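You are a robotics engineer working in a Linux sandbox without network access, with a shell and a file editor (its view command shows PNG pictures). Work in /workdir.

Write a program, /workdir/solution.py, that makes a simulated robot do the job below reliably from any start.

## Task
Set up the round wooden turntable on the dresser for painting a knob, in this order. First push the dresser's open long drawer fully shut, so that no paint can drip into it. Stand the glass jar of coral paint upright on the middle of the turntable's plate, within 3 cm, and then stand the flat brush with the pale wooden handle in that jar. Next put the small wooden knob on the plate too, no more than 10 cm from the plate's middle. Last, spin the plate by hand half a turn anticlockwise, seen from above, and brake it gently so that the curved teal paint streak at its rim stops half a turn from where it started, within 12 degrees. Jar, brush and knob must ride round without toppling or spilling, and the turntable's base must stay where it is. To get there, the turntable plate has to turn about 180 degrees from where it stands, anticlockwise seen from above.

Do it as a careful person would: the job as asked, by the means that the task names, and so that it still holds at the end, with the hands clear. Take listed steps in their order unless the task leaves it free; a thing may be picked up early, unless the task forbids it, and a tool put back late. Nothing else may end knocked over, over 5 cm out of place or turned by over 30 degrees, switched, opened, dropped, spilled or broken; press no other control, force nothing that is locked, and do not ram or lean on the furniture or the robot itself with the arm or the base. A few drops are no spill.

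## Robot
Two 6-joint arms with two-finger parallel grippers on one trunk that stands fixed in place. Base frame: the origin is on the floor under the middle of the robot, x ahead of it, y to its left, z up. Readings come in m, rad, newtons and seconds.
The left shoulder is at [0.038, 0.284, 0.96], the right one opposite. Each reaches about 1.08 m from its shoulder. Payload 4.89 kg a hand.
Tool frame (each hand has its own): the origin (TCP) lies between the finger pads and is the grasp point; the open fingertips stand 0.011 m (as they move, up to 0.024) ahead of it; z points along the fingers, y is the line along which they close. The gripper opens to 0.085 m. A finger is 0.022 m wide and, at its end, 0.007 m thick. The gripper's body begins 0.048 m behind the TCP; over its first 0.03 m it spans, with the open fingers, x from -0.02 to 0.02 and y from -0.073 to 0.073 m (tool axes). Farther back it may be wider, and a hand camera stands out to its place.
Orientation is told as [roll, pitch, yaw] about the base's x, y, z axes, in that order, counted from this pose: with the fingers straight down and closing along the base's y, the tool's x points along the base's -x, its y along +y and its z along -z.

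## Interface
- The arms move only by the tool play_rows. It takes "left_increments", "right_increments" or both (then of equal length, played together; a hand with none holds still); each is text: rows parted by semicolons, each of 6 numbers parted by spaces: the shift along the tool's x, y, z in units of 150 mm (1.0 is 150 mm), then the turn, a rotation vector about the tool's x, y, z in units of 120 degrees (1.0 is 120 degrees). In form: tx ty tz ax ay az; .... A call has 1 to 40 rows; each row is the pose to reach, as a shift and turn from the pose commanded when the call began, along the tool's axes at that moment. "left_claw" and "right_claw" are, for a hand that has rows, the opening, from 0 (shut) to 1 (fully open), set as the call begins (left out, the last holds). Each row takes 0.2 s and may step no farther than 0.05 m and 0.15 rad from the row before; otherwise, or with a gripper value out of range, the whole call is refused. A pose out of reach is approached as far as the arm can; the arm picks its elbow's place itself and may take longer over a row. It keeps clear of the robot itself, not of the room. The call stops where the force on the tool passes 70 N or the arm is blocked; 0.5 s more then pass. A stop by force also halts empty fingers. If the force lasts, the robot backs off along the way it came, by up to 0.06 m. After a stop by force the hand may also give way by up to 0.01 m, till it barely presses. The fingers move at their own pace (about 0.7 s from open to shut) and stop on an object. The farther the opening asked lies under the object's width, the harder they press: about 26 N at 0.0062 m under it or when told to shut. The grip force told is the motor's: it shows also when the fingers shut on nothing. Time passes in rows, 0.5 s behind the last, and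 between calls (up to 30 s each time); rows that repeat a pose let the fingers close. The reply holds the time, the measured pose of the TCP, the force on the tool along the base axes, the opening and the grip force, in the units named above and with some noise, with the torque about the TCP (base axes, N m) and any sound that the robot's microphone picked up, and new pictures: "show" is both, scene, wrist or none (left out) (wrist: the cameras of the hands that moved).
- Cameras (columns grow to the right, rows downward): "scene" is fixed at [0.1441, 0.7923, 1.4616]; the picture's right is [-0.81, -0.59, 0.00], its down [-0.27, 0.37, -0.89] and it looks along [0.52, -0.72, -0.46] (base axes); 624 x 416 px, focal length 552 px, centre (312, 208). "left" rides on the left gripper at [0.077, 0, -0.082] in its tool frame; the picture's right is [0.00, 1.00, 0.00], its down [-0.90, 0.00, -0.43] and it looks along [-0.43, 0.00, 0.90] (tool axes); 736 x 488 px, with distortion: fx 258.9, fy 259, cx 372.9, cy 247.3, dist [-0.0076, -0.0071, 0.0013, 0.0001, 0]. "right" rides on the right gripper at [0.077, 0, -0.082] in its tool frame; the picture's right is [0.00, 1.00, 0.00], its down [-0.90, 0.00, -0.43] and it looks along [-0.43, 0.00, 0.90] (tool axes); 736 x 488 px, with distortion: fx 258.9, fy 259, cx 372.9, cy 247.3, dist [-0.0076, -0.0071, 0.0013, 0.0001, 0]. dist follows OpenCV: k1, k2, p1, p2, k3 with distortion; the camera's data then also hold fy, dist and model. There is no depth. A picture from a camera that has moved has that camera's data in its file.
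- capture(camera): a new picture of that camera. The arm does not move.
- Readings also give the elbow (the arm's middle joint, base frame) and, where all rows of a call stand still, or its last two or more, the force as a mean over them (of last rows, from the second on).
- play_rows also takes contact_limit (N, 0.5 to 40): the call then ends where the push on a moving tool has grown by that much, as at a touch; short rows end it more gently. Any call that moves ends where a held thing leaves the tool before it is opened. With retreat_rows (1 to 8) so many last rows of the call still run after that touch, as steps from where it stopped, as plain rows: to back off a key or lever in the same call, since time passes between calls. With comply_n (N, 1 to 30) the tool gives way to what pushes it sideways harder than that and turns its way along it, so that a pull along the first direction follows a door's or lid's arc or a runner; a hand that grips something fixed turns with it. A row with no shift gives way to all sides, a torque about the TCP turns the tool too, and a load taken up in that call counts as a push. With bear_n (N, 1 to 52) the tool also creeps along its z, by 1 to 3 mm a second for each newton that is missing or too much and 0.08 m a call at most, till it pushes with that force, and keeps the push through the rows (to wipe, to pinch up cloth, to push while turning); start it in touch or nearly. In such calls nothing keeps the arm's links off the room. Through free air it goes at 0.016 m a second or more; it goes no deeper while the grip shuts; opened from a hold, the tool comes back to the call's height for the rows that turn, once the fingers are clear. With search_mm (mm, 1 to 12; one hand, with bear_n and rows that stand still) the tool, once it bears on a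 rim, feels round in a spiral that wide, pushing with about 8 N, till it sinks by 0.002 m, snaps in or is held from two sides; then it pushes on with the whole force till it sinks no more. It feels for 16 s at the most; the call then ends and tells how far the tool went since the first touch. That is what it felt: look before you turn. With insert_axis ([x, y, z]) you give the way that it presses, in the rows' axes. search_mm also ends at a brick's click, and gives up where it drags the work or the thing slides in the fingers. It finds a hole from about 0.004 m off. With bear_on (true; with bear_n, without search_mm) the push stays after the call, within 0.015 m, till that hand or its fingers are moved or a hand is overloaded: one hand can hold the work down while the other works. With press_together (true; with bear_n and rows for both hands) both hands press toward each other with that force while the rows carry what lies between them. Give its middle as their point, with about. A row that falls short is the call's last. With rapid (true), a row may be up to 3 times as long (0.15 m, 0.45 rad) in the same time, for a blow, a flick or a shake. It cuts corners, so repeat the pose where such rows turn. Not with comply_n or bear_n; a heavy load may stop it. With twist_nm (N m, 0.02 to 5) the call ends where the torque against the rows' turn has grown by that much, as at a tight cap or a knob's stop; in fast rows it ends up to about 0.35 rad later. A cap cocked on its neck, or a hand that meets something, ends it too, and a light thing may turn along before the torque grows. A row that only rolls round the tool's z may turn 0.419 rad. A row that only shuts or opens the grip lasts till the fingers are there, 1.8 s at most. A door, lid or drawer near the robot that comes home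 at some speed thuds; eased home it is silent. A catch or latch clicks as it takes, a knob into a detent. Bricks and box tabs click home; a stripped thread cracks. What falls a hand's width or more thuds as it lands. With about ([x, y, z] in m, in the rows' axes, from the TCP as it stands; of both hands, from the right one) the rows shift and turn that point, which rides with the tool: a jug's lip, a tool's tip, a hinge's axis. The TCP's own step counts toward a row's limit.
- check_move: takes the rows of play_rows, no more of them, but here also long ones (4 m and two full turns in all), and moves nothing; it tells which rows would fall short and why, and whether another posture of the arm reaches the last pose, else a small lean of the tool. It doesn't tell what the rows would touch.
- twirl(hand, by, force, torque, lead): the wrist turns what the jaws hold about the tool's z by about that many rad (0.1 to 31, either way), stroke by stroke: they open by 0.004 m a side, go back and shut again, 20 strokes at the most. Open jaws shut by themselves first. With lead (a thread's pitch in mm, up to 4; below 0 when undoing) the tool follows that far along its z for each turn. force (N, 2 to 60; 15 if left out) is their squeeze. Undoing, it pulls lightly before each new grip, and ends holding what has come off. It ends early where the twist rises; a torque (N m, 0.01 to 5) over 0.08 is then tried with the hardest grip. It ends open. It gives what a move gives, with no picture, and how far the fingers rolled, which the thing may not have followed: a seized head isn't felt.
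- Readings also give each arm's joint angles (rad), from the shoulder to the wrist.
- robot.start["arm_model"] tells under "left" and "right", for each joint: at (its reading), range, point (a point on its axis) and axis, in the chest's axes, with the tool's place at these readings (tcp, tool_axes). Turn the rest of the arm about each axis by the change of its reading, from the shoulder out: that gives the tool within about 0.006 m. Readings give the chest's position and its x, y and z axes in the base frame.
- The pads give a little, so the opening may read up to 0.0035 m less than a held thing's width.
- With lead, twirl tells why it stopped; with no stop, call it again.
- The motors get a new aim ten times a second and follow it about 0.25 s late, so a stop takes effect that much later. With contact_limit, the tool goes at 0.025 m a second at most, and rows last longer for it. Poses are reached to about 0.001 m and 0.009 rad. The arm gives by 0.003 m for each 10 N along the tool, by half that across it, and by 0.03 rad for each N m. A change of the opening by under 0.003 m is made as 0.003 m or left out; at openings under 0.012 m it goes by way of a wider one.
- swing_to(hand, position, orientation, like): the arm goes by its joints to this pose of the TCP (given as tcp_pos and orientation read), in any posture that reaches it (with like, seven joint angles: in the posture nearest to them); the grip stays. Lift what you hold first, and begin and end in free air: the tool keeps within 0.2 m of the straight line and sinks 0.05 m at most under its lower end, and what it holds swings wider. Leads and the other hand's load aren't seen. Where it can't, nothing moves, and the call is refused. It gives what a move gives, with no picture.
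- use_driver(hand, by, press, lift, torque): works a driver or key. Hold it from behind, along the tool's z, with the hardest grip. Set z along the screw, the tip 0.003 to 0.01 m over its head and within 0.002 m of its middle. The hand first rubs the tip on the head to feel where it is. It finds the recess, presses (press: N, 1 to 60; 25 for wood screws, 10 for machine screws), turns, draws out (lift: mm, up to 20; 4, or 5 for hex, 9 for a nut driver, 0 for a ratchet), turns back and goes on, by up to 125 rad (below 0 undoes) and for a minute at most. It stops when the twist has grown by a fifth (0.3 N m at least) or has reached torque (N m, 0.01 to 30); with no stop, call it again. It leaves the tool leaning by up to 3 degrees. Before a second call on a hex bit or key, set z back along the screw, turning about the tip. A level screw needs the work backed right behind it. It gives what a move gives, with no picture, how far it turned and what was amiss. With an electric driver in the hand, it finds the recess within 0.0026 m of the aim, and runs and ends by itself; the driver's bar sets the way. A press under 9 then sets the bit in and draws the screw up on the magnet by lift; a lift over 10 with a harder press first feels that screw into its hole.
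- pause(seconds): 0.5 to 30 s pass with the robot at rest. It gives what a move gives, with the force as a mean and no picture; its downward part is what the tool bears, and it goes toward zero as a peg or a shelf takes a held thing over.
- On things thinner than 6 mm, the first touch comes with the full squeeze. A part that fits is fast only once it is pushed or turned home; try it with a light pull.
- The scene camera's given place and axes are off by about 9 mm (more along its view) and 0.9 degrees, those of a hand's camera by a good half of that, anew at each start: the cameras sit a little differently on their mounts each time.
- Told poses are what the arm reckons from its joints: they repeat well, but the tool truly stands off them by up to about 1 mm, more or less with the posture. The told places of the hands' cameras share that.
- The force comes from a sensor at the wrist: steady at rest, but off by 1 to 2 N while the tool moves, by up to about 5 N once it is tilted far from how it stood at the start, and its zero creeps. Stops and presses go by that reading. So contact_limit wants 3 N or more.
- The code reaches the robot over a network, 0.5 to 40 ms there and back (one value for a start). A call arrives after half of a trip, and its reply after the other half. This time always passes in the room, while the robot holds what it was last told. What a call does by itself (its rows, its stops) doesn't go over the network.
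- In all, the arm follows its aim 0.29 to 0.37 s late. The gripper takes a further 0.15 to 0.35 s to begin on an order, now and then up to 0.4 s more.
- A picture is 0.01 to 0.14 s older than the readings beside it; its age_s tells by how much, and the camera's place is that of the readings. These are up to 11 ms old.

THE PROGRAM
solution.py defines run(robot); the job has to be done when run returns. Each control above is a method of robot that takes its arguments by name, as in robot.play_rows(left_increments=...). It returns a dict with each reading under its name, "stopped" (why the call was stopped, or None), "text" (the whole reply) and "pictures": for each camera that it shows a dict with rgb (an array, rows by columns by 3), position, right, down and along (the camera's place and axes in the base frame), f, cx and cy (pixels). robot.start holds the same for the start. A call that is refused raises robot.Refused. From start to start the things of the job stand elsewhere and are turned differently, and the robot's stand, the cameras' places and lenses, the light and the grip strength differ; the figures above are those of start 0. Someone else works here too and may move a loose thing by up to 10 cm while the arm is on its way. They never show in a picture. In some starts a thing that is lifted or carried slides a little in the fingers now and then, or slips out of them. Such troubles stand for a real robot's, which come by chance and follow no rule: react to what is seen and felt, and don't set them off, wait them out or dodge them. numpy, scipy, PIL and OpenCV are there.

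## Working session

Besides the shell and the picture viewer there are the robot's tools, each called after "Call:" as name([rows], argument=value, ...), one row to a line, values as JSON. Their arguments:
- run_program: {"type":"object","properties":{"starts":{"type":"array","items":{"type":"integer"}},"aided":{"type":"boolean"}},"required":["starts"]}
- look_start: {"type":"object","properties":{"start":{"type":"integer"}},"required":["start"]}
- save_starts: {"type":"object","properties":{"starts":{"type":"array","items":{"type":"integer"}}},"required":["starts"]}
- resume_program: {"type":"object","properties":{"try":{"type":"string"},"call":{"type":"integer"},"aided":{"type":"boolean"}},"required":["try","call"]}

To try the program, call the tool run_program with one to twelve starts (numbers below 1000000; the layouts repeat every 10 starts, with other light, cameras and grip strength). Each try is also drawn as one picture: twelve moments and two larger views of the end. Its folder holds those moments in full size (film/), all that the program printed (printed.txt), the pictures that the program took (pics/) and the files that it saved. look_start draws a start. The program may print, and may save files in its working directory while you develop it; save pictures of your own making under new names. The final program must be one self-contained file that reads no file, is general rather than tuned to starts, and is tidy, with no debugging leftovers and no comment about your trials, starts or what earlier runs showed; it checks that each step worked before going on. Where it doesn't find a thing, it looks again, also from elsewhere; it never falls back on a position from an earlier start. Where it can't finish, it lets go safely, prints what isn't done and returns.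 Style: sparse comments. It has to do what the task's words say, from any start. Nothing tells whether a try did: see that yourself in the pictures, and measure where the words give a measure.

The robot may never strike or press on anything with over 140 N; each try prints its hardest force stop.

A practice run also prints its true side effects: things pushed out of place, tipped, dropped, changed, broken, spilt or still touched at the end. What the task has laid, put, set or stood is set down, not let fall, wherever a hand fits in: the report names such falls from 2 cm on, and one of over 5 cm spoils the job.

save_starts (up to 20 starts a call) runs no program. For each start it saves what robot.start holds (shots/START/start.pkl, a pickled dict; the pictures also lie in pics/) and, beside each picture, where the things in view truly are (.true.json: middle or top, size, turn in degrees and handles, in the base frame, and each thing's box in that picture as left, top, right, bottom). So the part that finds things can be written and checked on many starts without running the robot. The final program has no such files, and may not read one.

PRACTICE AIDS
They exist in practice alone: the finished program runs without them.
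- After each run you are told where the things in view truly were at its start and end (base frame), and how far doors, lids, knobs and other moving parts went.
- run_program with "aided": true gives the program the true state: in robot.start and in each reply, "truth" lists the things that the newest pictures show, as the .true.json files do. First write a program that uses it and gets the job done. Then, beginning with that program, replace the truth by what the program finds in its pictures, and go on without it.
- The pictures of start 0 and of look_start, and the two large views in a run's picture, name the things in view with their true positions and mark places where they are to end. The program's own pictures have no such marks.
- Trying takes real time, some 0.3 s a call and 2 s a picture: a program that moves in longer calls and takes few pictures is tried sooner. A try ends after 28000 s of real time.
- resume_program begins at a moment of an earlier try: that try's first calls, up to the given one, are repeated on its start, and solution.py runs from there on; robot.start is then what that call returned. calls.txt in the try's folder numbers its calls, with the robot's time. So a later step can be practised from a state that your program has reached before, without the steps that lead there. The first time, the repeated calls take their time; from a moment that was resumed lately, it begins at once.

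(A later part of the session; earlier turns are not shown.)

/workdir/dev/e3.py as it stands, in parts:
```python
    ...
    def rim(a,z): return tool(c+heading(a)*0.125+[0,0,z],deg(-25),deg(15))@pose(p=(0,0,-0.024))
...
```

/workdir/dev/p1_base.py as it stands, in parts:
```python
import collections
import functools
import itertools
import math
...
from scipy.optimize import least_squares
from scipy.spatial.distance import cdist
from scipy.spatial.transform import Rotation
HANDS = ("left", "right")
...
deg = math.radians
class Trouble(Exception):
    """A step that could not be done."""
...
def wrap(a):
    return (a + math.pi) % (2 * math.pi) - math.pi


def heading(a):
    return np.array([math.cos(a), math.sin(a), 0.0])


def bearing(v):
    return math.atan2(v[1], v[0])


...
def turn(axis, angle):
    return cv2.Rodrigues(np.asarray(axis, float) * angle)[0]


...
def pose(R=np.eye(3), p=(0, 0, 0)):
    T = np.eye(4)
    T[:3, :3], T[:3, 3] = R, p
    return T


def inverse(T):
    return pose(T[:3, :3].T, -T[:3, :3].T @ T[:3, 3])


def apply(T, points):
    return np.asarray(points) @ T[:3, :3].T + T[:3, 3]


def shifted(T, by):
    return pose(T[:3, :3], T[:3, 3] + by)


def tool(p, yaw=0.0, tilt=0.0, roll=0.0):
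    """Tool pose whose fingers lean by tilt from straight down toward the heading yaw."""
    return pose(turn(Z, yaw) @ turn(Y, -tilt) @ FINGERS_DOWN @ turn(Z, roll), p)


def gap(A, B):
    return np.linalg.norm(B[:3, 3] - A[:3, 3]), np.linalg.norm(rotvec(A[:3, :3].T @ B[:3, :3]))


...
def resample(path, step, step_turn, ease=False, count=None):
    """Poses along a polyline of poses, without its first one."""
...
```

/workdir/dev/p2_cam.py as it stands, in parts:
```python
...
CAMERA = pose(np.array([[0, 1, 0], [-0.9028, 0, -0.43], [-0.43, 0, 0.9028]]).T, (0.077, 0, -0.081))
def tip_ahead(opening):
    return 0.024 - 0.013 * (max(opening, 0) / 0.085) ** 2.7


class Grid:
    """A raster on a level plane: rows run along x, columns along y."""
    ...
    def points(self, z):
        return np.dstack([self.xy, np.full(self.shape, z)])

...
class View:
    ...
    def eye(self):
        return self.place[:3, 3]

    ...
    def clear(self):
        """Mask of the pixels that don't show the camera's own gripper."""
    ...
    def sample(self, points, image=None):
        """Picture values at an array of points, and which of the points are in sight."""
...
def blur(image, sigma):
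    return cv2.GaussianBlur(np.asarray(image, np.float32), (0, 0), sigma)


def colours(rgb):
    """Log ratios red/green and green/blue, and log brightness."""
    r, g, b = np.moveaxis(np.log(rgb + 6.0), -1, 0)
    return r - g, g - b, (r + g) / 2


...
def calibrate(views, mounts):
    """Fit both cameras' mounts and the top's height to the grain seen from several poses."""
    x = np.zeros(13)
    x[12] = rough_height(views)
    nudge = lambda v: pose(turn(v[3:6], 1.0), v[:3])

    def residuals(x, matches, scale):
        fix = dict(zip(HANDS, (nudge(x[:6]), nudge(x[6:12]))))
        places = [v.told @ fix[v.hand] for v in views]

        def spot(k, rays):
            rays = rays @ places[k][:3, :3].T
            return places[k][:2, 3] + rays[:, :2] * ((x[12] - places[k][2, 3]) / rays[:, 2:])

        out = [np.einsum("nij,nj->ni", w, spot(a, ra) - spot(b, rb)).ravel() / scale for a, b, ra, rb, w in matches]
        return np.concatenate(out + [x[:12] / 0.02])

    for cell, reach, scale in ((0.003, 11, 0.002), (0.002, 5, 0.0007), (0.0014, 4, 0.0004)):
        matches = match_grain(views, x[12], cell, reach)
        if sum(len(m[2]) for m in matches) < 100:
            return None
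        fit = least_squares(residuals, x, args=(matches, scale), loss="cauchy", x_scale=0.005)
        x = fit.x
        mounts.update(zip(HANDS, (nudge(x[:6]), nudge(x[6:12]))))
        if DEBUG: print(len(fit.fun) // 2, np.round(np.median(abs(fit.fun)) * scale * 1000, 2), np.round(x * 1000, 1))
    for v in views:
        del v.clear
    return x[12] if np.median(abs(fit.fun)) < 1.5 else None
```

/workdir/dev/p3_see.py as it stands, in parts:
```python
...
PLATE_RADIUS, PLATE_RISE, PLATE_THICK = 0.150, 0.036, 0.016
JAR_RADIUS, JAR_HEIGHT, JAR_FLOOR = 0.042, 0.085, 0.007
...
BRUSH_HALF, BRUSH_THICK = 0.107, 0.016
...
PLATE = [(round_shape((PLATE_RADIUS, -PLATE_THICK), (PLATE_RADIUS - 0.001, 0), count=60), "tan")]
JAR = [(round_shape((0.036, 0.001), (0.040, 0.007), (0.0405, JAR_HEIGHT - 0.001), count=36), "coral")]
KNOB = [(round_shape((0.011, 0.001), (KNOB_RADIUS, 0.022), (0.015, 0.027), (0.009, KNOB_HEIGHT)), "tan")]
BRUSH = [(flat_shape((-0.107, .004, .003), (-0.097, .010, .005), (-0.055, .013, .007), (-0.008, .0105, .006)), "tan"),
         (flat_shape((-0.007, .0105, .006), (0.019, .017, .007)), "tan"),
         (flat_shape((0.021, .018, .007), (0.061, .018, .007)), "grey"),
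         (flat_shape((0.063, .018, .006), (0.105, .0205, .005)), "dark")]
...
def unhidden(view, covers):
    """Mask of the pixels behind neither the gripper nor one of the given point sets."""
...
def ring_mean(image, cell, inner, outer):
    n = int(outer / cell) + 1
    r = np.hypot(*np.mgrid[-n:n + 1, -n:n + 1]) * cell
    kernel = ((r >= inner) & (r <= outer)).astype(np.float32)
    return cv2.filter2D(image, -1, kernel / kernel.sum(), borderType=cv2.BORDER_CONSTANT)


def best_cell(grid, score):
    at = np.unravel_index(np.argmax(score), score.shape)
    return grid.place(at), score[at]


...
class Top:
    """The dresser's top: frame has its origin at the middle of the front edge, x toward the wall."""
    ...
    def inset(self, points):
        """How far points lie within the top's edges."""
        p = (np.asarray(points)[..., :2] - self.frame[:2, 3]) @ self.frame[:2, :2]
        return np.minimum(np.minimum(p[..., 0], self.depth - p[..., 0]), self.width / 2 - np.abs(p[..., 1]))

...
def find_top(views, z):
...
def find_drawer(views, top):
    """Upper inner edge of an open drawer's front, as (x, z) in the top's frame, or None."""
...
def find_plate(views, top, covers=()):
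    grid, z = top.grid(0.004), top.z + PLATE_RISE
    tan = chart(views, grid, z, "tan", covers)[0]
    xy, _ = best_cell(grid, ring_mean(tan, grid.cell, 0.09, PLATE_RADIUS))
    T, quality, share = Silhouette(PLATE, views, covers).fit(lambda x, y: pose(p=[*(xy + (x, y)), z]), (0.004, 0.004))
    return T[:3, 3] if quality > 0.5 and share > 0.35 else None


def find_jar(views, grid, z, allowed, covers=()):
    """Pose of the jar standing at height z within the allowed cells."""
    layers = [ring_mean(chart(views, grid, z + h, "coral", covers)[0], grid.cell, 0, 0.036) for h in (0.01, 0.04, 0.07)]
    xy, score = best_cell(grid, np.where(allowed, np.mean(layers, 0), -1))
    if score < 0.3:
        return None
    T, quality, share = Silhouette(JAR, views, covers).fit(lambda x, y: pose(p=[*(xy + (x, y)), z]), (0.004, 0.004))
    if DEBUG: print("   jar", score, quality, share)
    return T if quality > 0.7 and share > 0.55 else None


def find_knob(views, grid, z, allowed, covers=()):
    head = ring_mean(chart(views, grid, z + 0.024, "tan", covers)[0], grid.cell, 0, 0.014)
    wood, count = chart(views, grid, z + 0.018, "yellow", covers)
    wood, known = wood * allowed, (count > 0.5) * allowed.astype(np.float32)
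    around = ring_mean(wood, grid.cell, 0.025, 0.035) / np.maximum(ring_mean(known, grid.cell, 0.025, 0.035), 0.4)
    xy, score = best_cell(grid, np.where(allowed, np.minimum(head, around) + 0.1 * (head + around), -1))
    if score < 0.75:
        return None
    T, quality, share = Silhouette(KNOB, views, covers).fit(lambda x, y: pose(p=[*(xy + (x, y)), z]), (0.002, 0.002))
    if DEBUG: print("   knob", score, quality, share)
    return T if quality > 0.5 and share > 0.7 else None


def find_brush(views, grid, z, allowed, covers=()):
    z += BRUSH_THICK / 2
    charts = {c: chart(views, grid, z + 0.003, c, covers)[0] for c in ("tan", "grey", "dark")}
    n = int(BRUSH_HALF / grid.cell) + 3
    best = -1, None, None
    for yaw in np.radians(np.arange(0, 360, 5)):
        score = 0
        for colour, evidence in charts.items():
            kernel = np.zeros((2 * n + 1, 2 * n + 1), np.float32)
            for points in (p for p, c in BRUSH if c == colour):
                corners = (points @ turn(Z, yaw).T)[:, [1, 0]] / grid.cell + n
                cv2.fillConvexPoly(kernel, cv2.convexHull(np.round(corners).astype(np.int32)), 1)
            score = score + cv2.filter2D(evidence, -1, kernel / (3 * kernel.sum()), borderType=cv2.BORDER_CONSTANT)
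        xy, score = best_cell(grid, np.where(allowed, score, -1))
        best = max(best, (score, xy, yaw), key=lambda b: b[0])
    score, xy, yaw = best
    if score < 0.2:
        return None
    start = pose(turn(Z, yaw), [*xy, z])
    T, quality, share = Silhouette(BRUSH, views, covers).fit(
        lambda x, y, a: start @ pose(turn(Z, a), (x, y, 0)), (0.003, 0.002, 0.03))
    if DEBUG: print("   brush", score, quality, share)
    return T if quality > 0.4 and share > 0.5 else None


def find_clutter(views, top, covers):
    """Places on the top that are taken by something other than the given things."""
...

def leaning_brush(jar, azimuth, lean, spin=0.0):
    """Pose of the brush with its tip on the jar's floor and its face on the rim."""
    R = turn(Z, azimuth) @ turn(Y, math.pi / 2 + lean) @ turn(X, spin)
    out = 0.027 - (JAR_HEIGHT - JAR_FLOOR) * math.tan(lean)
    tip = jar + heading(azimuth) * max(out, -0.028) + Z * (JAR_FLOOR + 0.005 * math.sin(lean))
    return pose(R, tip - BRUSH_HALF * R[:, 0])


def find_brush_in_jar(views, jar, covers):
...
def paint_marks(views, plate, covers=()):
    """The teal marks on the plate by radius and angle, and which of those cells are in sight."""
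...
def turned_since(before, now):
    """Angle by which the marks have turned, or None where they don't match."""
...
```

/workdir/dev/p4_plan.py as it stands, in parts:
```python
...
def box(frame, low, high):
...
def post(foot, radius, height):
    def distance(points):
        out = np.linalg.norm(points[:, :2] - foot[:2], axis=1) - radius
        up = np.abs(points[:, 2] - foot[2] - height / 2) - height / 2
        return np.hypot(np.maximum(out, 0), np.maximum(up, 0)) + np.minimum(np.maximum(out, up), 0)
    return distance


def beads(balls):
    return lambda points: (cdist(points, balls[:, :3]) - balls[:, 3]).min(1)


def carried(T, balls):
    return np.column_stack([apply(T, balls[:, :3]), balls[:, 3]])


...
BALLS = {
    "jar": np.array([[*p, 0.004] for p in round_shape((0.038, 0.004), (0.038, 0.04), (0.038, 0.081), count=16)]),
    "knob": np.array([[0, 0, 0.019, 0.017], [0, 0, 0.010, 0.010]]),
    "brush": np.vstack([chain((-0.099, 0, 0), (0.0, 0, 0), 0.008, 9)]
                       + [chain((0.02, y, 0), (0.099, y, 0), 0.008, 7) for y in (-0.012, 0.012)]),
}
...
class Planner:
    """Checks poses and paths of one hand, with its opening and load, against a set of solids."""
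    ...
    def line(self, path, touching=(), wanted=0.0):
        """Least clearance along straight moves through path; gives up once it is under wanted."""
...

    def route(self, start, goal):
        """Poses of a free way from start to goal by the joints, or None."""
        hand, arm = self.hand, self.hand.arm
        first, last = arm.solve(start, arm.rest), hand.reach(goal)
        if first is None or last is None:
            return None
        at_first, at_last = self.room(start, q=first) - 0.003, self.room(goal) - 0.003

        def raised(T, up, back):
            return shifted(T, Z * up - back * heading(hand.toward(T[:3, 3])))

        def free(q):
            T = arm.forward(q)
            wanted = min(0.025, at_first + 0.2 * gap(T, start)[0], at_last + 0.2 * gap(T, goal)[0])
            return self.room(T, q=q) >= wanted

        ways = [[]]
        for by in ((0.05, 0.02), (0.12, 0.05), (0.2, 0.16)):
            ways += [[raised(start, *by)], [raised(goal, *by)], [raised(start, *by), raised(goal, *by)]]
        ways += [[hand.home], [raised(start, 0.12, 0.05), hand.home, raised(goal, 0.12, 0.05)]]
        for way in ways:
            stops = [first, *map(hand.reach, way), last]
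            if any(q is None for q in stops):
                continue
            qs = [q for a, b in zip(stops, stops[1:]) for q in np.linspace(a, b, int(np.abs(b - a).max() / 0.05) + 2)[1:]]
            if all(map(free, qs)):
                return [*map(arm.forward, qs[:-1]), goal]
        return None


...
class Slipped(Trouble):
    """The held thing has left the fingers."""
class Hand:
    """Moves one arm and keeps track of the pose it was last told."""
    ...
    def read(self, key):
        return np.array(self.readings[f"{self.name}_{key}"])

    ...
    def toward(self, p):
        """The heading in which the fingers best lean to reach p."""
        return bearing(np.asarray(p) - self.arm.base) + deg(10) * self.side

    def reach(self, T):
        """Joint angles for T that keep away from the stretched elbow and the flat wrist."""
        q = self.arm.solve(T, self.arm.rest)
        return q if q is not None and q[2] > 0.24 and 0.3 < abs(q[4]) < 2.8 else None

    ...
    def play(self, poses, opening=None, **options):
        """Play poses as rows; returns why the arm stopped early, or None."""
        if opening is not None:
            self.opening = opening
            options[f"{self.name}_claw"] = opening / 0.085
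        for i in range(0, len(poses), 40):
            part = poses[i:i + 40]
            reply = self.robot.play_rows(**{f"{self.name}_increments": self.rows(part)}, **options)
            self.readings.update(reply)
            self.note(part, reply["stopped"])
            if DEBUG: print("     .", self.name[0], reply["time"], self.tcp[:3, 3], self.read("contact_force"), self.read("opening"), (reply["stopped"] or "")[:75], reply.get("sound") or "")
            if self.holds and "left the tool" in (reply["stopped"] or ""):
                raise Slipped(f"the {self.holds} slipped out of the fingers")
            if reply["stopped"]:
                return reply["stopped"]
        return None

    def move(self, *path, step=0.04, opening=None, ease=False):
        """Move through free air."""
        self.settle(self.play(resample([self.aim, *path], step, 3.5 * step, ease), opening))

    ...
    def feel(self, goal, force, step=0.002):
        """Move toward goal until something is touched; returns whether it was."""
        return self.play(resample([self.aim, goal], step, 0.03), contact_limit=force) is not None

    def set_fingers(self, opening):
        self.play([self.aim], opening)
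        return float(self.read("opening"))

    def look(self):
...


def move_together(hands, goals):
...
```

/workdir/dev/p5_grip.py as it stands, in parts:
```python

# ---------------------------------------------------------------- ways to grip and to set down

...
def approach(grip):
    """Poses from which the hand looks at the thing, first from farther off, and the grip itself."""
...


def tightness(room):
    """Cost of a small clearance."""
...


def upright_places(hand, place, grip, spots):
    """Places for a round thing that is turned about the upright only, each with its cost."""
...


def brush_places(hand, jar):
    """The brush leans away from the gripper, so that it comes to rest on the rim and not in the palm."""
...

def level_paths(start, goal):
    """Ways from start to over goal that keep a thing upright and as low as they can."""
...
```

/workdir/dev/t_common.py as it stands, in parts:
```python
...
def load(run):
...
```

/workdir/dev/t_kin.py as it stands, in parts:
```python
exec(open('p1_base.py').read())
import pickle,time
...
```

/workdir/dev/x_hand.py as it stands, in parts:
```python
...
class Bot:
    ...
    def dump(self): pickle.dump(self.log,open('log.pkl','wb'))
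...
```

```bash
cd /workdir/dev; cat > p6_job.py <<'E'


# ---------------------------------------------------------------- the job

# Poses of the left hand for looking over the dresser: place, yaw, tilt and roll. The right one mirrors them.
SURVEY = [((0.44, 0.25, 1.24), 0, 20, 0), ((0.62, 0.20, 1.16), 20, 5, 0), ((0.70, 0.28, 1.17), 0, 15, 55),
          ((0.80, 0.22, 1.20), 0, 25, 0), ((0.58, 0.30, 1.10), -15, 50, 0)]
SECOND_SURVEY = [((0.52, 0.42, 1.22), -10, 10, 0), ((0.72, 0.40, 1.20), -30, 15, 0), ((0.74, 0.22, 1.24), 0, 15, -40),
                 ((0.40, 0.20, 1.15), 0, 5, 0)]
SHAPES = {"jar": JAR, "knob": KNOB, "brush": BRUSH}
FINDERS = {"jar": find_jar, "knob": find_knob, "brush": find_brush}


def survey_pose(hand, place, yaw, tilt, roll):
    return tool(np.multiply(place, (1, hand.side, 1)), deg(yaw) * hand.side, deg(tilt), deg(roll) * hand.side)


class Job:
    def __init__(self, robot):
        readings, self.mounts = dict(robot.start), {name: np.eye(4) for name in HANDS}
        self.hands = [Hand(name, robot, readings, self.mounts) for name in HANDS]
        self.top = self.plate = self.drawer = self.marks = None
        self.places, self.clutter = {}, np.zeros((0, 2))
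        if DEBUG: JOB.append(self)

    # ---- what stands where

    def survey(self):
        """Calibrate the hand cameras and find the dresser and what is on it."""
        views = []
        for poses in (SURVEY, SECOND_SURVEY):
            for p in poses:
                move_together(self.hands, [survey_pose(h, *p) for h in self.hands])
                views += [h.look() for h in self.hands]
            z = calibrate(views, self.mounts)
            self.top = z and find_top(views, z)
            self.plate = find_plate(views, self.top) if self.top else None
            self.drawer = find_drawer(views, self.top) if self.top else None
            if self.plate is not None and self.drawer is not None:
                break
        else:
            raise Trouble("the dresser, its open drawer or the turntable can't be made out")
        self.marks = paint_marks(views, self.plate)
        for name in ("jar", "brush"):
            self.update(name, views)
        self.clutter = find_clutter(views, self.top, self.covers())
        self.update("knob", views)
        move_together(self.hands, [h.home for h in self.hands])

    def covers(self, *without):
        """Point sets of the things that may hide others."""
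        things = {n: apply(T, np.vstack([p for p, _ in SHAPES[n]])) for n, T in self.places.items()}
        things["plate"] = PLATE[0][0] + self.plate
        return [points for name, points in things.items() if name not in without]

    def find(self, name, views, near=None):
        """Pose of a thing that stands on the top or on the plate, or None."""
        grid = self.top.grid(0.003) if near is None else Grid(near, 0.27 if name == "brush" else 0.19, 0.0025)
        within = near is None or grid.distance(near) < 0.14
        free = (self.top.inset(grid.xy) > 0.008) & (grid.distance(self.plate) > PLATE_RADIUS - 0.02) & within
        if len(self.clutter):
            free &= cKDTree(self.clutter).query(grid.xy, distance_upper_bound=0.018)[0] > 0.018
        on_plate = (grid.distance(self.plate) < PLATE_RADIUS) & within
        finds = [FINDERS[name](views, grid, self.top.z, free, self.covers(name))]
        if np.any(on_plate):
            finder = find_knob_on_plate if name == "knob" else FINDERS[name]
            finds.append(finder(views, grid, self.plate[2], on_plate, self.covers(name, "plate")))
        return max(filter(None, finds), key=lambda f: f[1], default=[None])[0]

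    def update(self, name, views, near=None):
        found = self.find(name, views, near)
        if DEBUG: compare(name, found)
        if found is not None:
            self.places[name] = found
        return found is not None

    def tour(self):
        """Look over the dresser again; yields the pictures so far after each pose."""
        views = []
        for p in SURVEY[:4] + SECOND_SURVEY:
            for hand in self.hands:
                if self.try_travel(hand, survey_pose(hand, *p), 0.085):
                    views.append(hand.look())
            if len(views) > 2:
                yield views

    def search(self, name):
        self.places.pop(name, None)
        if not any(self.update(name, views) for views in self.tour()):
            raise Trouble(f"the {name} is nowhere to be seen")

    def support(self, place):
        return "plate" if place[2, 3] > self.top.z + PLATE_RISE - 0.005 else "top"

    def solids(self, hand, *without, places=None, parked=True):
        """What this hand has to keep clear of; the other hand counts as parked or as where it is."""
        frame, depth, side = self.top.frame, self.top.depth, self.top.width / 2
        other = self.other(hand)
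        solids = {
            "top": box(frame, (0, -side, -0.04), (depth, side, 0)),
            "front": box(frame, (0.005, -side, -1), (depth, side, -0.04)),
            "wall": box(frame, (depth, -3, -1), (depth + 1, 3, 2)),
            "side table": box(frame, (-0.3, -3, -1), (depth, -side - 0.01, 0.1)),
            "stand": box(np.eye(4), (-1, -0.6, 0), (0.17, 0.6, 0.8)),
            "plate": post(self.plate - Z * PLATE_THICK, PLATE_RADIUS, PLATE_THICK),
            "other": beads(other.body(other.home if parked else other.aim) + (0, 0, 0, 0.025)),
        }
        if self.drawer is not None:
            solids["drawer"] = box(frame, (self.drawer[0] - 0.035, -side, -1), (0, side, self.drawer[1]))
        if len(self.clutter):
            solids["clutter"] = beads(np.array([[*xy, self.top.z + 0.012, 0.018] for xy in self.clutter]))
        for name, T in (places or self.places).items():
            solids[name] = post(T[:3, 3], JAR_RADIUS, JAR_HEIGHT) if name == "jar" else beads(carried(T, BALLS[name]))
        return {name: solid for name, solid in solids.items() if name not in without}

    # ---- getting about

    def other(self, hand):
        return self.hands[hand is self.hands[0]]

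    def try_travel(self, hand, goal, opening=None):
        opening = hand.opening if opening is None else opening
        if max(gap(hand.aim, goal)) < 0.003 and opening == hand.opening:
            return True
        planner = Planner(hand, self.solids(hand, parked=False), max(opening, hand.opening))
        way = planner.route(hand.aim, goal)
        if way is not None:
            hand.move(*way, opening=opening)
        return way is not None

    def travel(self, hand, goal, opening=None):
        if not self.try_travel(hand, goal, opening):
            raise Trouble(f"the {hand.name} arm finds no free way")

    def park(self, hand):
        self.travel(hand, hand.home, 0.085)

    def watch(self, hand, point, along=None):
        """A picture of point by an idle hand, if possible taken along the given level direction."""
        def unwelcome(yaw, distance):
            askew = 0 if along is None else 1 - abs(heading(yaw) @ along)
            return askew * 2 + abs(wrap(yaw - hand.toward(point) + deg(25) * hand.side)) / 2 + distance * 3

        options = itertools.product(hand.toward(point) + np.radians(np.arange(-75, 76, 15)), (0.36, 0.44, 0.52))
        planner = Planner(hand, self.solids(hand, parked=False), 0.085)
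        for yaw, distance in sorted(options, key=lambda o: unwelcome(*o)):
            T = tool(point, yaw, deg(20))
            T = shifted(T, -T[:3, :3] @ (CAMERA[:3, 3] + distance * CAMERA[:3, 2]))
            if planner.room(T) > 0.04 and self.try_travel(hand, T, 0.085):
                break
        return hand.look()

    def inspect(self):
        """Pictures of the turntable from both sides."""
        return [self.watch(hand, self.plate + Z * 0.04) for hand in self.hands]

    # ---- moving a thing

    def complete(self, name, hand, grip, targets, limit=math.inf):
        """The cheapest plan that begins with this grip and costs less than limit, or None."""
        place = self.places[name]
        solids, held = self.solids(hand, name), inverse(place) @ grip.pose
        empty = Planner(hand, solids, grip.opening)
        loaded = Planner(hand, solids, grip.width, carried(inverse(held), BALLS[name]))
        under = (self.support(place),)
        cost = grip.cost + tightness(empty.room(grip.pose, under))
        if cost >= limit or empty.line(approach(grip), under, 0.002) < 0.002:
            return None
        options = [(cost + c, goal) for c, goal in targets(hand, place, grip) if cost + c < limit]
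        options = [(c + tightness(empty.room(goal @ held, (self.support(goal),))), goal) for c, goal in options]
        for cost, goal in sorted((o for o in options if o[0] < limit), key=lambda o: o[0])[:6]:
            at, on = goal @ held, (self.support(goal),)
            if abs(goal[2, 0]) > 0.5:
                over, lifted = shifted(at, Z * (JAR_HEIGHT + 0.02)), shifted(grip.pose, Z * 0.045)
                way = loaded.line([grip.pose, lifted], under + ("plate",)) > 0 and loaded.route(lifted, over)
                carry, away = way and [lifted, *way], [at @ pose(p=(0, 0, -0.05)), shifted(at @ pose(p=(0, 0, -0.1)), Z * 0.03)]
            else:
                paths = level_paths(grip.pose, at)
                carry = next((p for p in paths if loaded.clears(p, under)), None)
                away = approach(grip._replace(pose=at))[1::-1]
            if carry and empty.line([carry[-1], at, *away], on, 0.002) >= 0.002:
                return Plan(cost, hand, grip, goal, carry, away)
        return None

    def plan(self, name, targets):
        grips = [(hand, grip) for hand in self.hands for grip in GRIPS[name](hand, self.places[name])]
        best = None
        for hand, grip in sorted(grips, key=lambda g: g[1].cost):
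            limit = best.cost - 0.1 if best else math.inf
            if grip.cost < limit and hand.reach(grip.pose) is not None:
                best = self.complete(name, hand, grip, targets, limit) or best
        return best

    def recheck(self, name, plan, targets):
        """Look at the thing: the plan made to fit its place, or None where it has moved or gone."""
        before = self.places[name]
        if not self.update(name, [plan.hand.look()], before[:3, 3]):
            del self.places[name]
            return None
        shift, turned = gap(before, self.places[name])
        if shift > 0.012 or turned > 0.15:
            return None
        grip = plan.grip._replace(pose=self.places[name] @ inverse(before) @ plan.grip.pose)
        return self.complete(name, plan.hand, grip, targets)

    def pick(self, name, targets):
        """Grip the thing; returns the plan for it, or None where no grip leads to one of the targets."""
        for _ in range(7):
            if name not in self.places:
                self.search(name)
            plan = self.plan(name, targets)
            if DEBUG: describe(name, plan)
            if plan is None:
                return None
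            hand, far = plan.hand, approach(plan.grip)[0]
            self.park(self.other(hand))
            self.travel(hand, far, plan.grip.opening)
            plan = self.recheck(name, plan, targets)
            if plan is None:
                continue
            hand.move(approach(plan.grip)[1], step=0.025)
            plan = self.recheck(name, plan, targets)
            if plan is not None and self.close_on(name, plan):
                return plan
            hand.move(far, step=0.025)
        raise Trouble(f"the {name} can't be gripped")

    def close_on(self, name, plan):
        hand, grip = plan.hand, plan.grip
        near = approach(grip)[1]
        hand.move(near, step=0.02)
        touched = hand.feel(grip.pose, 5, 0.004)
        if not touched or gap(hand.aim, grip.pose)[0] < 0.004:
            if touched:
                hand.move(shifted(hand.aim, Z * 0.003))
            width = hand.set_fingers(0)
            if max(0.002, grip.width - 0.007) < width < grip.width + 0.007:
                hand.holds, hand.grip = name, inverse(self.places.pop(name)) @ hand.aim
                return True
            hand.set_fingers(grip.opening)
        hand.move(near, step=0.015)
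        return False

    def check_hold(self, hand):
        """Make sure that the thing is still held, and see how it now sits in the fingers."""
        if hand.read("opening") < 0.002:
            raise Slipped(f"the {hand.holds} slipped out of the fingers")
        views = [hand.look()]
        if DEBUG: compare(hand.holds, hand.aim @ inverse(hand.grip))

    def put(self, plan):
        """Carry the held thing to its place, set it down by touch and let go."""
        hand, name = plan.hand, plan.hand.holds
        hand.move(plan.carry[0], step=0.012, ease=True)
        hand.move(*plan.carry[1:], step=0.03, ease=True)
        self.check_hold(hand)
        at = plan.place @ hand.grip
        hand.move(shifted(at, Z * (plan.carry[-1][2, 3] - at[2, 3])), step=0.02)
        hand.feel(shifted(at, Z * 0.012), 4, 0.005) or hand.feel(shifted(at, -Z * 0.012), 4)
        if DEBUG: print("  set down", name, (hand.aim[:3, 3] - at[:3, 3]) * 1000)
        self.places[name] = hand.aim @ inverse(hand.grip)
        hand.holds = None
        hand.set_fingers(plan.grip.opening)
        hand.move(*plan.away, step=0.02, ease=True)

    def bring(self, name, targets):
        """Move a thing to one of the targets; returns False where it can't be planned."""
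        for _ in range(4):
            plan = self.pick(name, targets)
            if plan is None:
                return False
            try:
                self.put(plan)
                return True
            except Slipped as slip:
                print(f"{slip}; fetching it again")
                hand = plan.hand
                hand.holds = None
                hand.set_fingers(plan.grip.opening)
                if DEBUG: hand.look()
                self.try_travel(hand, shifted(hand.aim @ pose(p=(0, 0, -0.06)), Z * 0.06), 0.085)
        raise Trouble(f"the {name} keeps slipping")

    # ---- the steps

    def shut_drawer(self):
        def tip(x, y, yaw, tilt):
            return self.top.frame @ tool((x, y, self.drawer[1] - 0.06), yaw, tilt) @ pose(p=(0, 0, -tip_ahead(0)))

        options, first = [], self.drawer[0] - 0.07
        for hand, y, yaw, tilt in itertools.product(self.hands, (0.02, 0.1), (0, 20, 40), (40, 33, 48)):
            way = (y * hand.side, -deg(yaw) * hand.side, deg(tilt))
            path = [shifted(tip(first, *way), Z * 0.42), tip(first, *way), tip(0.03, *way)]
            room = Planner(hand, self.solids(hand, "drawer"), 0).line(path, ("front",))
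            options.append((tightness(room - 0.015) + y + yaw / 100 + abs(tilt - 40) / 50, hand, way, path))
        cost, hand, way, (above, before, _) = min(options, key=lambda o: o[0])
        if DEBUG: print("  drawer", self.drawer, cost, hand.name, way)
        if cost == math.inf:
            raise Trouble("the drawer is out of reach")
        self.travel(hand, above, 0)
        hand.move(before)
        reached = lambda: apply(inverse(self.top.frame) @ hand.tcp, [0, 0, tip_ahead(0)])[0]
        stopped = hand.play(resample([hand.aim, tip(0.008, *way)], 0.008, 0.1))
        lag, shut = 0.008 - reached(), False
        for x in np.arange(0.011, 0.07, 0.003):
            if stopped or shut:
                break
            stopped = hand.play([tip(x, *way)])
            shut = x - reached() > lag + 0.004
        shut = shut and reached() > 0.005
        if DEBUG: print("  drawer pushed", reached(), lag, hand.read("contact_force"))
        hand.move(tip(min(reached(), 0) - 0.03, *way), before, step=0.02)
        hand.move(above, opening=0.085)
        views = [hand.look(), self.other(hand).look()]
        self.drawer = find_drawer(views, self.top)
        if not shut or self.drawer is not None:
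            raise Trouble("the drawer doesn't shut")

    def jar_is_set(self, views):
        return self.update("jar", views, self.plate) and np.linalg.norm(self.places["jar"][:3, 3] - self.plate) < 0.018

    def set_jar(self):
        targets = lambda hand, place, grip: upright_places(hand, place, grip, [(0, self.plate)])
        for _ in range(3):
            if not self.bring("jar", targets):
                raise Trouble("the jar is out of reach")
            if self.jar_is_set(self.inspect()):
                return
        raise Trouble("the jar doesn't stand on the middle of the plate")

    def brush_stands(self, views):
        found = find_brush_in_jar(views, self.places["jar"][:3, 3], self.covers("brush", "plate", "jar"))
        if DEBUG: compare("brush", found)
        if found is not None:
            self.places["brush"] = found
        return found is not None

    def handy_places(self, hand, place, grip):
        """Places on the top where the brush lies free and points away from the arm."""
        solids = self.solids(hand, "brush", "top", "front")
        for spot in self.top.grid(0.05).points(self.top.z + BRUSH_THICK / 2).reshape(-1, 3):
            for swing in (0, -30, 30):
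                T = pose(turn(Z, hand.toward(spot) + deg(swing)), spot)
                body = apply(T, BALLS["brush"][:, :3])
                if (self.top.inset(body).min() > 0.015 and np.linalg.norm(spot - hand.arm.base) < 0.92
                        and min(f(body).min() for f in solids.values()) > 0.04):
                    yield np.dot(gap(place, T), (2, 0.2)) + abs(swing) / 100, T

    def stand_brush(self):
        targets = lambda hand, place, grip: brush_places(hand, self.places["jar"][:3, 3])
        for _ in range(4):
            if self.bring("brush", targets):
                views = self.inspect()
                self.jar_is_set(views)
                if self.brush_stands(views):
                    return
                del self.places["brush"]
            elif not self.bring("brush", self.handy_places):
                raise Trouble("the brush is out of reach")
        raise Trouble("the brush doesn't stand in the jar")

    def knob_is_set(self, views):
        return self.update("knob", views, self.plate) and np.linalg.norm(self.places["knob"][:3, 3] - self.plate) < 0.093

    def set_knob(self):
        def targets(hand, place, grip):
            near = bearing(hand.arm.base - self.plate)
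            spots = [(abs(a) / 120, self.plate + 0.078 * heading(near + deg(a))) for a in range(-120, 121, 30)]
            return upright_places(hand, place, grip, spots)

        for _ in range(3):
            if not self.bring("knob", targets):
                raise Trouble("the knob is out of reach")
            if self.knob_is_set(self.inspect()):
                return
        raise Trouble("the knob doesn't stand on the plate")

    def spun(self, T, angle):
        return pose(p=self.plate) @ pose(turn(Z, angle)) @ pose(p=-self.plate) @ T

    def stroke(self, angle):
        """Lead the plate round by a fingertip that rides on it, easing in and out."""
        angles, options = np.linspace(0, angle, int(abs(angle) / 0.25) + 2), []
        for hand in self.hands:
            scenes = [self.solids(hand, places={n: self.spun(T, a) for n, T in self.places.items()}) for a in angles]
            for swing, tilt in itertools.product(range(-90, 91, 15), (10, 20)):
                a = bearing(hand.arm.base - self.plate) - angle / 2 + deg(swing)
                T = tool(self.plate + 0.125 * heading(a), a + math.pi, deg(tilt)) @ pose(p=(0, 0, -tip_ahead(0)))
                room = min(Planner(hand, s, 0).room(self.spun(T, b), ("plate",)) for s, b in zip(scenes, angles))
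                options.append((tightness(room - 0.005) + abs(swing) / 150 + tilt / 50, hand, T))
        cost, hand, T = min(options, key=lambda o: o[0])
        if DEBUG: print("  stroke", math.degrees(angle), cost, hand.name, T[:3, 3])
        if cost == math.inf:
            raise Trouble("no finger can reach the plate")
        self.park(self.other(hand))
        self.travel(hand, shifted(T @ pose(p=(0, 0, -0.05)), Z * 0.02), 0)
        hand.move(shifted(T, Z * 0.014), step=0.02)
        if not hand.feel(shifted(T, -Z * 0.008), 4):
            raise Trouble("the finger doesn't meet the plate")
        start = hand.aim
        hand.play([start] * 3, bear_n=6)
        s = np.linspace(0, 1, int(np.clip(abs(angle) * 16, 6, 38)) + 1)[1:]
        hand.play([self.spun(start, angle * v) for v in [*(s * s * (3 - 2 * s)), 1, 1]], bear_n=6)
        self.places = {n: self.spun(T, angle) for n, T in self.places.items()}
        hand.move(shifted(hand.aim, Z * 0.015), step=0.005)
        hand.move(shifted(hand.aim @ pose(p=(0, 0, -0.05)), Z * 0.01), step=0.02)

    def angle_left(self, views):
        turned = turned_since(self.marks, paint_marks(views, self.plate, self.covers("plate")))
        if turned is None:
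            raise Trouble("the paint streak can't be made out")
        return math.pi - wrap(turned - deg(120)) - deg(120)

    def spin_plate(self):
        for _ in range(5):
            views = self.inspect()
            left = self.angle_left(views)
            if DEBUG: print("angle left", math.degrees(left))
            if abs(left) < deg(4):
                break
            self.stroke(left)
        else:
            raise Trouble("the streak doesn't stop half a turn on")
        if not (self.jar_is_set(views) and self.brush_stands(views) and self.knob_is_set(views)):
            raise Trouble("jar, brush and knob haven't all kept their places")

    def withdraw(self):
        """Set down whatever is still held and take both hands away."""
        for hand in self.hands:
            with contextlib.suppress(Trouble):
                if self.top is not None and self.plate is not None:
                    self.park(hand)


def run(robot):
    job = Job(robot)
    steps = [("look over the dresser", job.survey), ("shut the drawer", job.shut_drawer),
             ("stand the jar on the plate", job.set_jar), ("stand the brush in the jar", job.stand_brush),
             ("put the knob on the plate", job.set_knob), ("spin the plate half a turn", job.spin_plate)]
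    try:
        while steps:
            steps[0][1]()
            print("Done:", steps.pop(0)[0])
    except (Trouble, robot.Refused) as trouble:
        if DEBUG: import traceback; traceback.print_exc(file=_out)
        print(f"Stopped: {trouble}. Not done: {', '.join(name for name, _ in steps)}.")
    job.withdraw()
E
python3 - <<'E'
import re
s=open('p1_base.py').read()
s=s.replace("import collections\n","import collections\nimport contextlib\n").replace("from scipy.spatial.distance","from scipy.spatial import cKDTree\nfrom scipy.spatial.distance")
open('p1_base.py','w').write(s)
s=open('p2_cam.py').read()
s=s.replace("return x[12] if np.median","return x[12] + 0.0014 if np.median")
open('p2_cam.py','w').write(s)
s=open('p3_see.py').read()
s=s.replace("    return T if quality > 0.7 and share > 0.55 else None","    return (T, quality) if quality > 0.7 and share > 0.55 else None")
s=s.replace("    return T if quality > 0.5 and share > 0.7 else None","    return (T, quality) if quality > 0.5 and share > 0.7 else None")
s=s.replace("    return T if quality > 0.4 and share > 0.5 else None","    return (T, quality) if quality > 0.4 and share > 0.5 else None")
s=s.replace('''def find_brush(views''','''def find_knob_on_plate(views, grid, z, allowed, covers=()):
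    """The knob has the plate's colour and shows only by its shading."""
    total, count = 0, 0
    for v in views:
        warm, yellow, light = colours(blur(v.rgb, 0.8))
        plain = cv2.erode(((np.abs(yellow - 0.35) < 0.25) & (np.abs(warm - 0.25) < 0.2)).astype(np.uint8), np.ones((5, 5)))
        relief = np.minimum(np.abs(light - blur(light, 3)) / 0.04, 1) * plain
        both, seen = v.sample(grid.points(z + 0.017), np.dstack([relief, unhidden(v, covers)]).astype(np.float32))
        total, count = total + both[..., 0] * both[..., 1] * seen, count + both[..., 1] * seen
    score = ring_mean(total, grid.cell, 0, 0.019) / np.maximum(ring_mean(count, grid.cell, 0, 0.019), 0.7)
    xy, score = best_cell(grid, np.where(allowed, score, -1))
    if DEBUG: print("   knob on plate", score)
    return (pose(p=[*xy, z]), score) if score > 0.4 else None


def find_brush(views''')
open('p3_see.py','w').write(s)
s=open('p4_plan.py').read()
s=s.replace('''    def route(self''','''    def clears(self, path, under):
        """Whether a load lifted off the solids named in under gets along path; the margin grows on the way."""
        first = self.room(path[0], under) - 0.002
        poses = resample(path, 0.012, 0.1)
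        return self.line(path, under) > 0 and all(
            self.room(T, under) >= min(0.015, first + 0.1 * gap(path[0], T)[0]) for T in poses)

    def route(self''')
open('p4_plan.py','w').write(s)
E
cat > x_debug.py <<'E'


DEBUG = True
LOG = []
import pickle, sys, io, time, traceback
np.set_printoptions(precision=4, suppress=True, linewidth=200)
_run = run
_out = open("trace.txt", "w")
_print = print
def print(*a):
    a = [round(float(v), 3) if isinstance(v, (float, np.floating)) else v for v in a]
    _print(*a, file=_out, flush=True)
    if not str(a[0]).startswith("  ") and not str(a[0]).startswith("Done"):
        _print(*a)
JOB = []
TRUE = {}
NAMES = {"jar": "mixing jar", "knob": "wooden knob", "brush": "flat brush"}
def record(hand, reply):
    truth = {t["name"]: t for t in reply.get("truth") or []}
    TRUE.update({k: dict(v, at=len(LOG)) for k, v in truth.items()})
    j = JOB[0]
    pic = dict(reply["pictures"][hand.name]); pic["rgb"] = np.asarray(pic["rgb"], np.uint8)
    LOG.append(dict(hand=hand.name, pic=pic, opening=float(hand.read("opening")), time=hand.readings["time"], tcp=hand.tcp, truth=truth,
                    places={k: v.copy() for k, v in j.places.items()}, holds={h.name: (h.holds, h.grip, h.aim) for h in j.hands}, caller=[f.name for f in traceback.extract_stack()[-7:-2]]))
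    print("    pic", len(LOG) - 1, hand.name, LOG[-1]["caller"][-3:])
def compare(name, T):
    t = TRUE.get(NAMES[name])
    if T is None:
        print("  FOUND", name, None, t and (t["centre"], t["yaw"], t["tilt"])); return
    c = apply(T, [0, 0, {"jar": 0.0425, "knob": 0.015, "brush": 0}[name]])
    print("  FOUND", name, c.round(3), round(math.degrees(bearing(T[:3, 0]))), round(math.degrees(math.acos(np.clip(T[2, 2], -1, 1)))),
          *(("err", ((c - t["centre"]) * 1000).round(0), "true yaw/tilt", t["yaw"], t["tilt"], "pic", t["at"]) if t else ()))
def describe(name, plan):
    if plan is None:
        print("  PLAN", name, None); return
    z = plan.grip.pose[:3, 2]; held = inverse(JOB[0].places[name]) @ plan.grip.pose; g = (plan.place @ held)[:3, 2]
    print("  PLAN", name, plan.hand.name, "cost %.2f grip %.2f" % (plan.cost, plan.grip.cost), "tilt %.0f yaw %.0f" % (math.degrees(math.acos(-z[2])), math.degrees(bearing(z))),
          "open", plan.grip.opening, "held", held[:3, 3].round(3), "-> tilt %.0f yaw %.0f" % (math.degrees(math.acos(-g[2])), math.degrees(bearing(g))), plan.place[:3, 3].round(3), len(plan.carry))
def run(robot):
    t = time.process_time()
    try:
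        _run(robot)
    finally:
        pickle.dump(LOG, open("log.pkl", "wb"))
        j = JOB[0]
        if j.top:
            pickle.dump(dict(mounts=j.mounts, top=(j.top.frame, j.top.depth, j.top.width), plate=j.plate, clutter=j.clutter, marks=j.marks), open("cal.pkl", "wb"))
        print("  cpu", time.process_time() - t)
E
cat > t_plan.py <<'E'
import glob,pickle,time,json,sys,types,os
os.chdir('/tmp')
for f in sorted(glob.glob('/workdir/dev/p[1-9]_*.py'))+['/workdir/dev/x_debug.py']: exec(compile(open(f).read(),f,'exec'))
print=_print
def truth(i):
    T={}
    for c in ('left','right','scene'):
        for t in json.load(open(f'/workdir/shots/{i%10}/pics/000_{c}.true.json'))['things']: T[t['name']]=t
    return T
def make(i):
    s=pickle.load(open(f'/workdir/shots/{i}/start.pkl','rb')); JOB.clear()
    j=Job(types.SimpleNamespace(start=s)); T=truth(i); c=np.array(T['turntable']['top'])
    j.plate=c; j.top=Top(pose(p=(c[0]-0.117,0,0.905)),0.477,1.046)
    j.places={'jar':pose(p=[*T['mixing jar']['centre'][:2],.905]),'knob':pose(p=[*T['wooden knob']['centre'][:2],.905]),'brush':pose(turn(Z,deg(T['flat brush']['yaw'])),T['flat brush']['centre'])}
    j.clutter=np.array([(c[0]+0.106+x,c[1]-0.36+y) for x in np.arange(-.06,.061,.012) for y in np.arange(-.07,.071,.012)])
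    for h in j.hands: h.aim=h.home
    return j
def jar_t(j): return lambda hand, place, grip: upright_places(hand, place, grip, [(0, j.plate)])
def brush_t(j): return lambda hand, place, grip: brush_places(hand, j.places["jar"][:3, 3])
def knob_t(j):
    def targets(hand, place, grip):
        near = bearing(hand.arm.base - j.plate)
        spots = [(abs(a) / 120, j.plate + 0.078 * heading(near + deg(a))) for a in range(-120, 121, 30)]
        return upright_places(hand, place, grip, spots)
    return targets
if __name__=='__main__':
  for i in range(10):
    j=make(i); print(i)
    for name,t in (('jar',jar_t),('brush',brush_t),('knob',knob_t)):
        t0=time.time(); p=j.plan(name,t(j)); describe(name,p)
        if p is None and name=='brush':
            p=j.plan(name,j.handy_places); describe(name,p)
            if p: j.places[name]=p.place; p=j.plan(name,t(j)); describe(name,p)
        if p:
            w=Planner(p.hand,j.solids(p.hand),0.085).route(p.hand.home,approach(p.grip)[0]); j.places[name]=p.place
            w2=Planner(p.hand,j.solids(p.hand),0.085).route(p.away[-1],p.hand.home)
            print('      %.1fs'%(time.time()-t0),w and len(w),w2 and len(w2))
E
python3 t_plan.py
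```

```text
0
  PLAN jar left cost 1.11 grip 1.00 tilt 30 yaw 3 open 0.03 held [-0.007  0.038  0.078] -> tilt 30 yaw -23 [0.71  0.    0.941] 5
      0.2s 28 24
  PLAN brush right cost 1.43 grip 0.60 tilt 30 yaw -37 open 0.047 held [-0.053  0.     0.02 ] -> tilt 79 yaw 53 [ 0.691 -0.025  1.051] 46
      0.4s 30 42
  PLAN knob left cost 0.27 grip 0.00 tilt 20 yaw 13 open 0.06 held [-0.003 -0.001  0.028] -> tilt 20 yaw -23 [0.644 0.042 0.941] 5
      0.2s 25 25
1
  PLAN jar left cost 0.66 grip 0.65 tilt 10 yaw -22 open 0.03 held [-0.016 -0.035  0.078] -> tilt 10 yaw -26 [ 0.71  -0.05   0.941] 5
      0.2s 33 26
  PLAN brush left cost 4.83 grip 2.50 tilt 32 yaw -91 open 0.036000000000000004 held [-0.083  0.003  0.023] -> tilt 79 yaw -60 [ 0.7   -0.02   1.051] 85
      0.9s 30 82
  PLAN knob left cost 1.50 grip 0.65 tilt 30 yaw -36 open 0.06 held [-0.003  0.002  0.028] -> tilt 30 yaw -73 [0.678 0.021 0.941] 5
      4.1s 23 17
2
  PLAN jar left cost 0.48 grip 0.33 tilt 10 yaw 13 open 0.03 held [-0.01   0.037  0.078] -> tilt 10 yaw -21 [0.76  0.    0.941] 5
      0.1s 24 24
  PLAN brush left cost 3.66 grip 1.90 tilt 32 yaw 4 open 0.045 held [-0.028 -0.003  0.023] -> tilt 79 yaw -107 [0.763 0.032 1.051] 61
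      1.6s 34 32
  PLAN knob left cost 0.21 grip 0.00 tilt 20 yaw 2 open 0.06 held [-0.003 -0.     0.028] -> tilt 20 yaw -21 [0.693 0.04  0.941] 5
      0.2s 24 25
3
  PLAN jar left cost 0.49 grip 0.33 tilt 10 yaw 14 open 0.03 held [-0.011  0.036  0.078] -> tilt 10 yaw -21 [0.76  0.    0.941] 5
      0.2s 24 24
  PLAN brush left cost 1.15 grip 0.40 tilt 30 yaw 0 open 0.047 held [-0.053  0.     0.02 ] -> tilt 79 yaw 24 [ 0.731 -0.013  1.051] 71
      0.5s 38 35
  PLAN knob left cost 0.27 grip 0.00 tilt 20 yaw -6 open 0.06 held [-0.003  0.     0.028] -> tilt 20 yaw -21 [0.693 0.04  0.941] 5
      0.1s 25 25
4
  PLAN jar left cost 0.43 grip 0.33 tilt 10 yaw 4 open 0.03 held [-0.004  0.038  0.078] -> tilt 10 yaw -20 [0.71  0.05  0.941] 5
      0.1s 23 24
  PLAN brush left cost 1.77 grip 0.40 tilt 30 yaw 0 open 0.047 held [-0.053  0.     0.02 ] -> tilt 79 yaw -110 [0.721 0.08  1.051] 64
      0.9s 38 32
  PLAN knob left cost 0.28 grip 0.00 tilt 20 yaw 17 open 0.06 held [-0.003 -0.001  0.028] -> tilt 20 yaw -20 [0.642 0.089 0.941] 5
      0.2s 25 25
5
  PLAN jar left cost 1.12 grip 1.00 tilt 30 yaw 6 open 0.03 held [-0.009  0.037  0.078] -> tilt 30 yaw -21 [0.76  0.    0.941] 5
      0.2s 29 24
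  PLAN brush None
  PLAN brush None
  PLAN knob left cost 0.20 grip 0.00 tilt 20 yaw -2 open 0.06 held [-0.003  0.     0.028] -> tilt 20 yaw -21 [0.693 0.04  0.941] 5
      0.1s 25 25
6
  PLAN jar left cost 0.48 grip 0.33 tilt 10 yaw 9 open 0.03 held [-0.007  0.037  0.078] -> tilt 10 yaw -25 [0.66  0.    0.941] 5
      0.1s 24 24
  PLAN brush left cost 3.76 grip 1.50 tilt 30 yaw -99 open 0.036000000000000004 held [-0.083  0.     0.02 ] -> tilt 79 yaw -115 [0.674 0.029 1.051] 50
      0.7s 30 33
  PLAN knob left cost 0.23 grip 0.00 tilt 20 yaw 2 open 0.06 held [-0.003 -0.     0.028] -> tilt 20 yaw -25 [0.596 0.045 0.941] 5
      0.2s 25 25
7
  PLAN jar left cost 0.80 grip 0.67 tilt 20 yaw 5 open 0.03 held [-0.007  0.038  0.078] -> tilt 20 yaw -25 [0.66  0.    0.941] 5
      0.1s 27 24
  PLAN brush right cost 0.90 grip 0.40 tilt 15 yaw 94 open 0.045 held [-0.024  0.     0.02 ] -> tilt 94 yaw 115 [ 0.674 -0.029  1.051] 52
      0.4s 26 35
  PLAN knob left cost 0.27 grip 0.00 tilt 20 yaw 11 open 0.06 held [-0.003 -0.001  0.028] -> tilt 20 yaw -25 [0.596 0.045 0.941] 5
      0.2s 26 25
8
  PLAN jar left cost 0.48 grip 0.33 tilt 10 yaw 8 open 0.03 held [-0.007  0.037  0.078] -> tilt 10 yaw -25 [0.66  0.    0.941] 5
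      0.1s 23 24
  PLAN brush right cost 1.10 grip 0.10 tilt 15 yaw 174 open 0.047 held [-0.049  0.     0.02 ] -> tilt 87 yaw 115 [ 0.673 -0.027  1.054] 67
      0.3s 34 32
  PLAN knob left cost 0.27 grip 0.00 tilt 20 yaw 11 open 0.06 held [-0.003 -0.001  0.028] -> tilt 20 yaw -25 [0.596 0.045 0.941] 5
      0.2s 24 25
9
  PLAN jar left cost 0.42 grip 0.33 tilt 10 yaw -4 open 0.03 held [0.001 0.038 0.078] -> tilt 10 yaw -23 [0.71  0.    0.941] 5
      0.1s 24 24
  PLAN brush left cost 1.59 grip 0.30 tilt 15 yaw -9 open 0.047 held [-0.049 -0.     0.02 ] -> tilt 94 yaw -53 [0.691 0.025 1.051] 59
      1.1s 31 56
  PLAN knob left cost 0.34 grip 0.00 tilt 20 yaw 14 open 0.06 held [-0.003 -0.001  0.028] -> tilt 20 yaw -23 [0.644 0.042 0.941] 5
      0.2s 24 25
```

```bash
cd /workdir/dev; python3 - <<'E'
s=open('p3_see.py').read()
s=s.replace('''def leaning_brush(jar, azimuth, lean, spin=0.0):
    """Pose of the brush with its tip on the jar's floor and its face on the rim."""
    R = turn(Z, azimuth) @ turn(Y, math.pi / 2 + lean) @ turn(X, spin)''','''def leaning_brush(jar, azimuth, lean):
    """Pose of the brush with its tip on the jar's floor and its underside on the rim."""
    R = turn(Z, azimuth + math.pi) @ turn(Y, math.pi / 2 - lean)''')
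open('p3_see.py','w').write(s)
E
python3 t_plan.py | grep -v "jar\|knob" | awk '/^[0-9]/{print; n=0} /PLAN/{print; getline; print}'
```

```text
0
  PLAN brush right cost 0.60 grip 0.60 tilt 30 yaw -37 open 0.047 held [-0.053  0.     0.02 ] -> tilt 41 yaw 23 [0.739 0.012 1.051] 50
      0.2s 30 25
1
  PLAN brush left cost 4.08 grip 2.50 tilt 32 yaw -91 open 0.036000000000000004 held [-0.083  0.003  0.023] -> tilt 42 yaw -10 [ 0.739 -0.064  1.051] 47
      0.6s 30 35
2
  PLAN brush right cost 1.63 grip 0.50 tilt 0 yaw 0 open 0.045 held [-0.02  -0.     0.018] -> tilt 71 yaw -9 [ 0.792 -0.005  1.051] 69
      0.4s 34 34
3
  PLAN brush right cost 0.19 grip 0.10 tilt 15 yaw 0 open 0.047 held [-0.049  0.     0.02 ] -> tilt 56 yaw 6 [0.792 0.003 1.051] 66
      0.2s 27 34
4
  PLAN brush left cost 1.13 grip 0.70 tilt 15 yaw 0 open 0.046 held [-0.079  0.     0.02 ] -> tilt 56 yaw -35 [0.736 0.032 1.051] 52
      0.3s 38 83
5
  PLAN brush None
  PLAN brush None
6
  PLAN brush left cost 3.34 grip 1.50 tilt 30 yaw -99 open 0.036000000000000004 held [-0.083  0.     0.02 ] -> tilt 41 yaw -40 [ 0.685 -0.021  1.051] 93
      0.6s 30 83
7
  PLAN brush right cost 0.18 grip 0.10 tilt 15 yaw 94 open 0.047 held [-0.049  0.     0.02 ] -> tilt 56 yaw 10 [0.691 0.006 1.051] 38
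      0.1s 26 34
8
  PLAN brush right cost 0.18 grip 0.10 tilt 15 yaw 174 open 0.047 held [-0.049  0.     0.02 ] -> tilt 56 yaw 10 [0.691 0.006 1.051] 39
      0.2s 34 34
9
  PLAN brush left cost 0.44 grip 0.10 tilt 15 yaw -9 open 0.047 held [-0.049 -0.     0.02 ] -> tilt 56 yaw -38 [ 0.735 -0.02   1.051] 54
      0.2s 35 84
```

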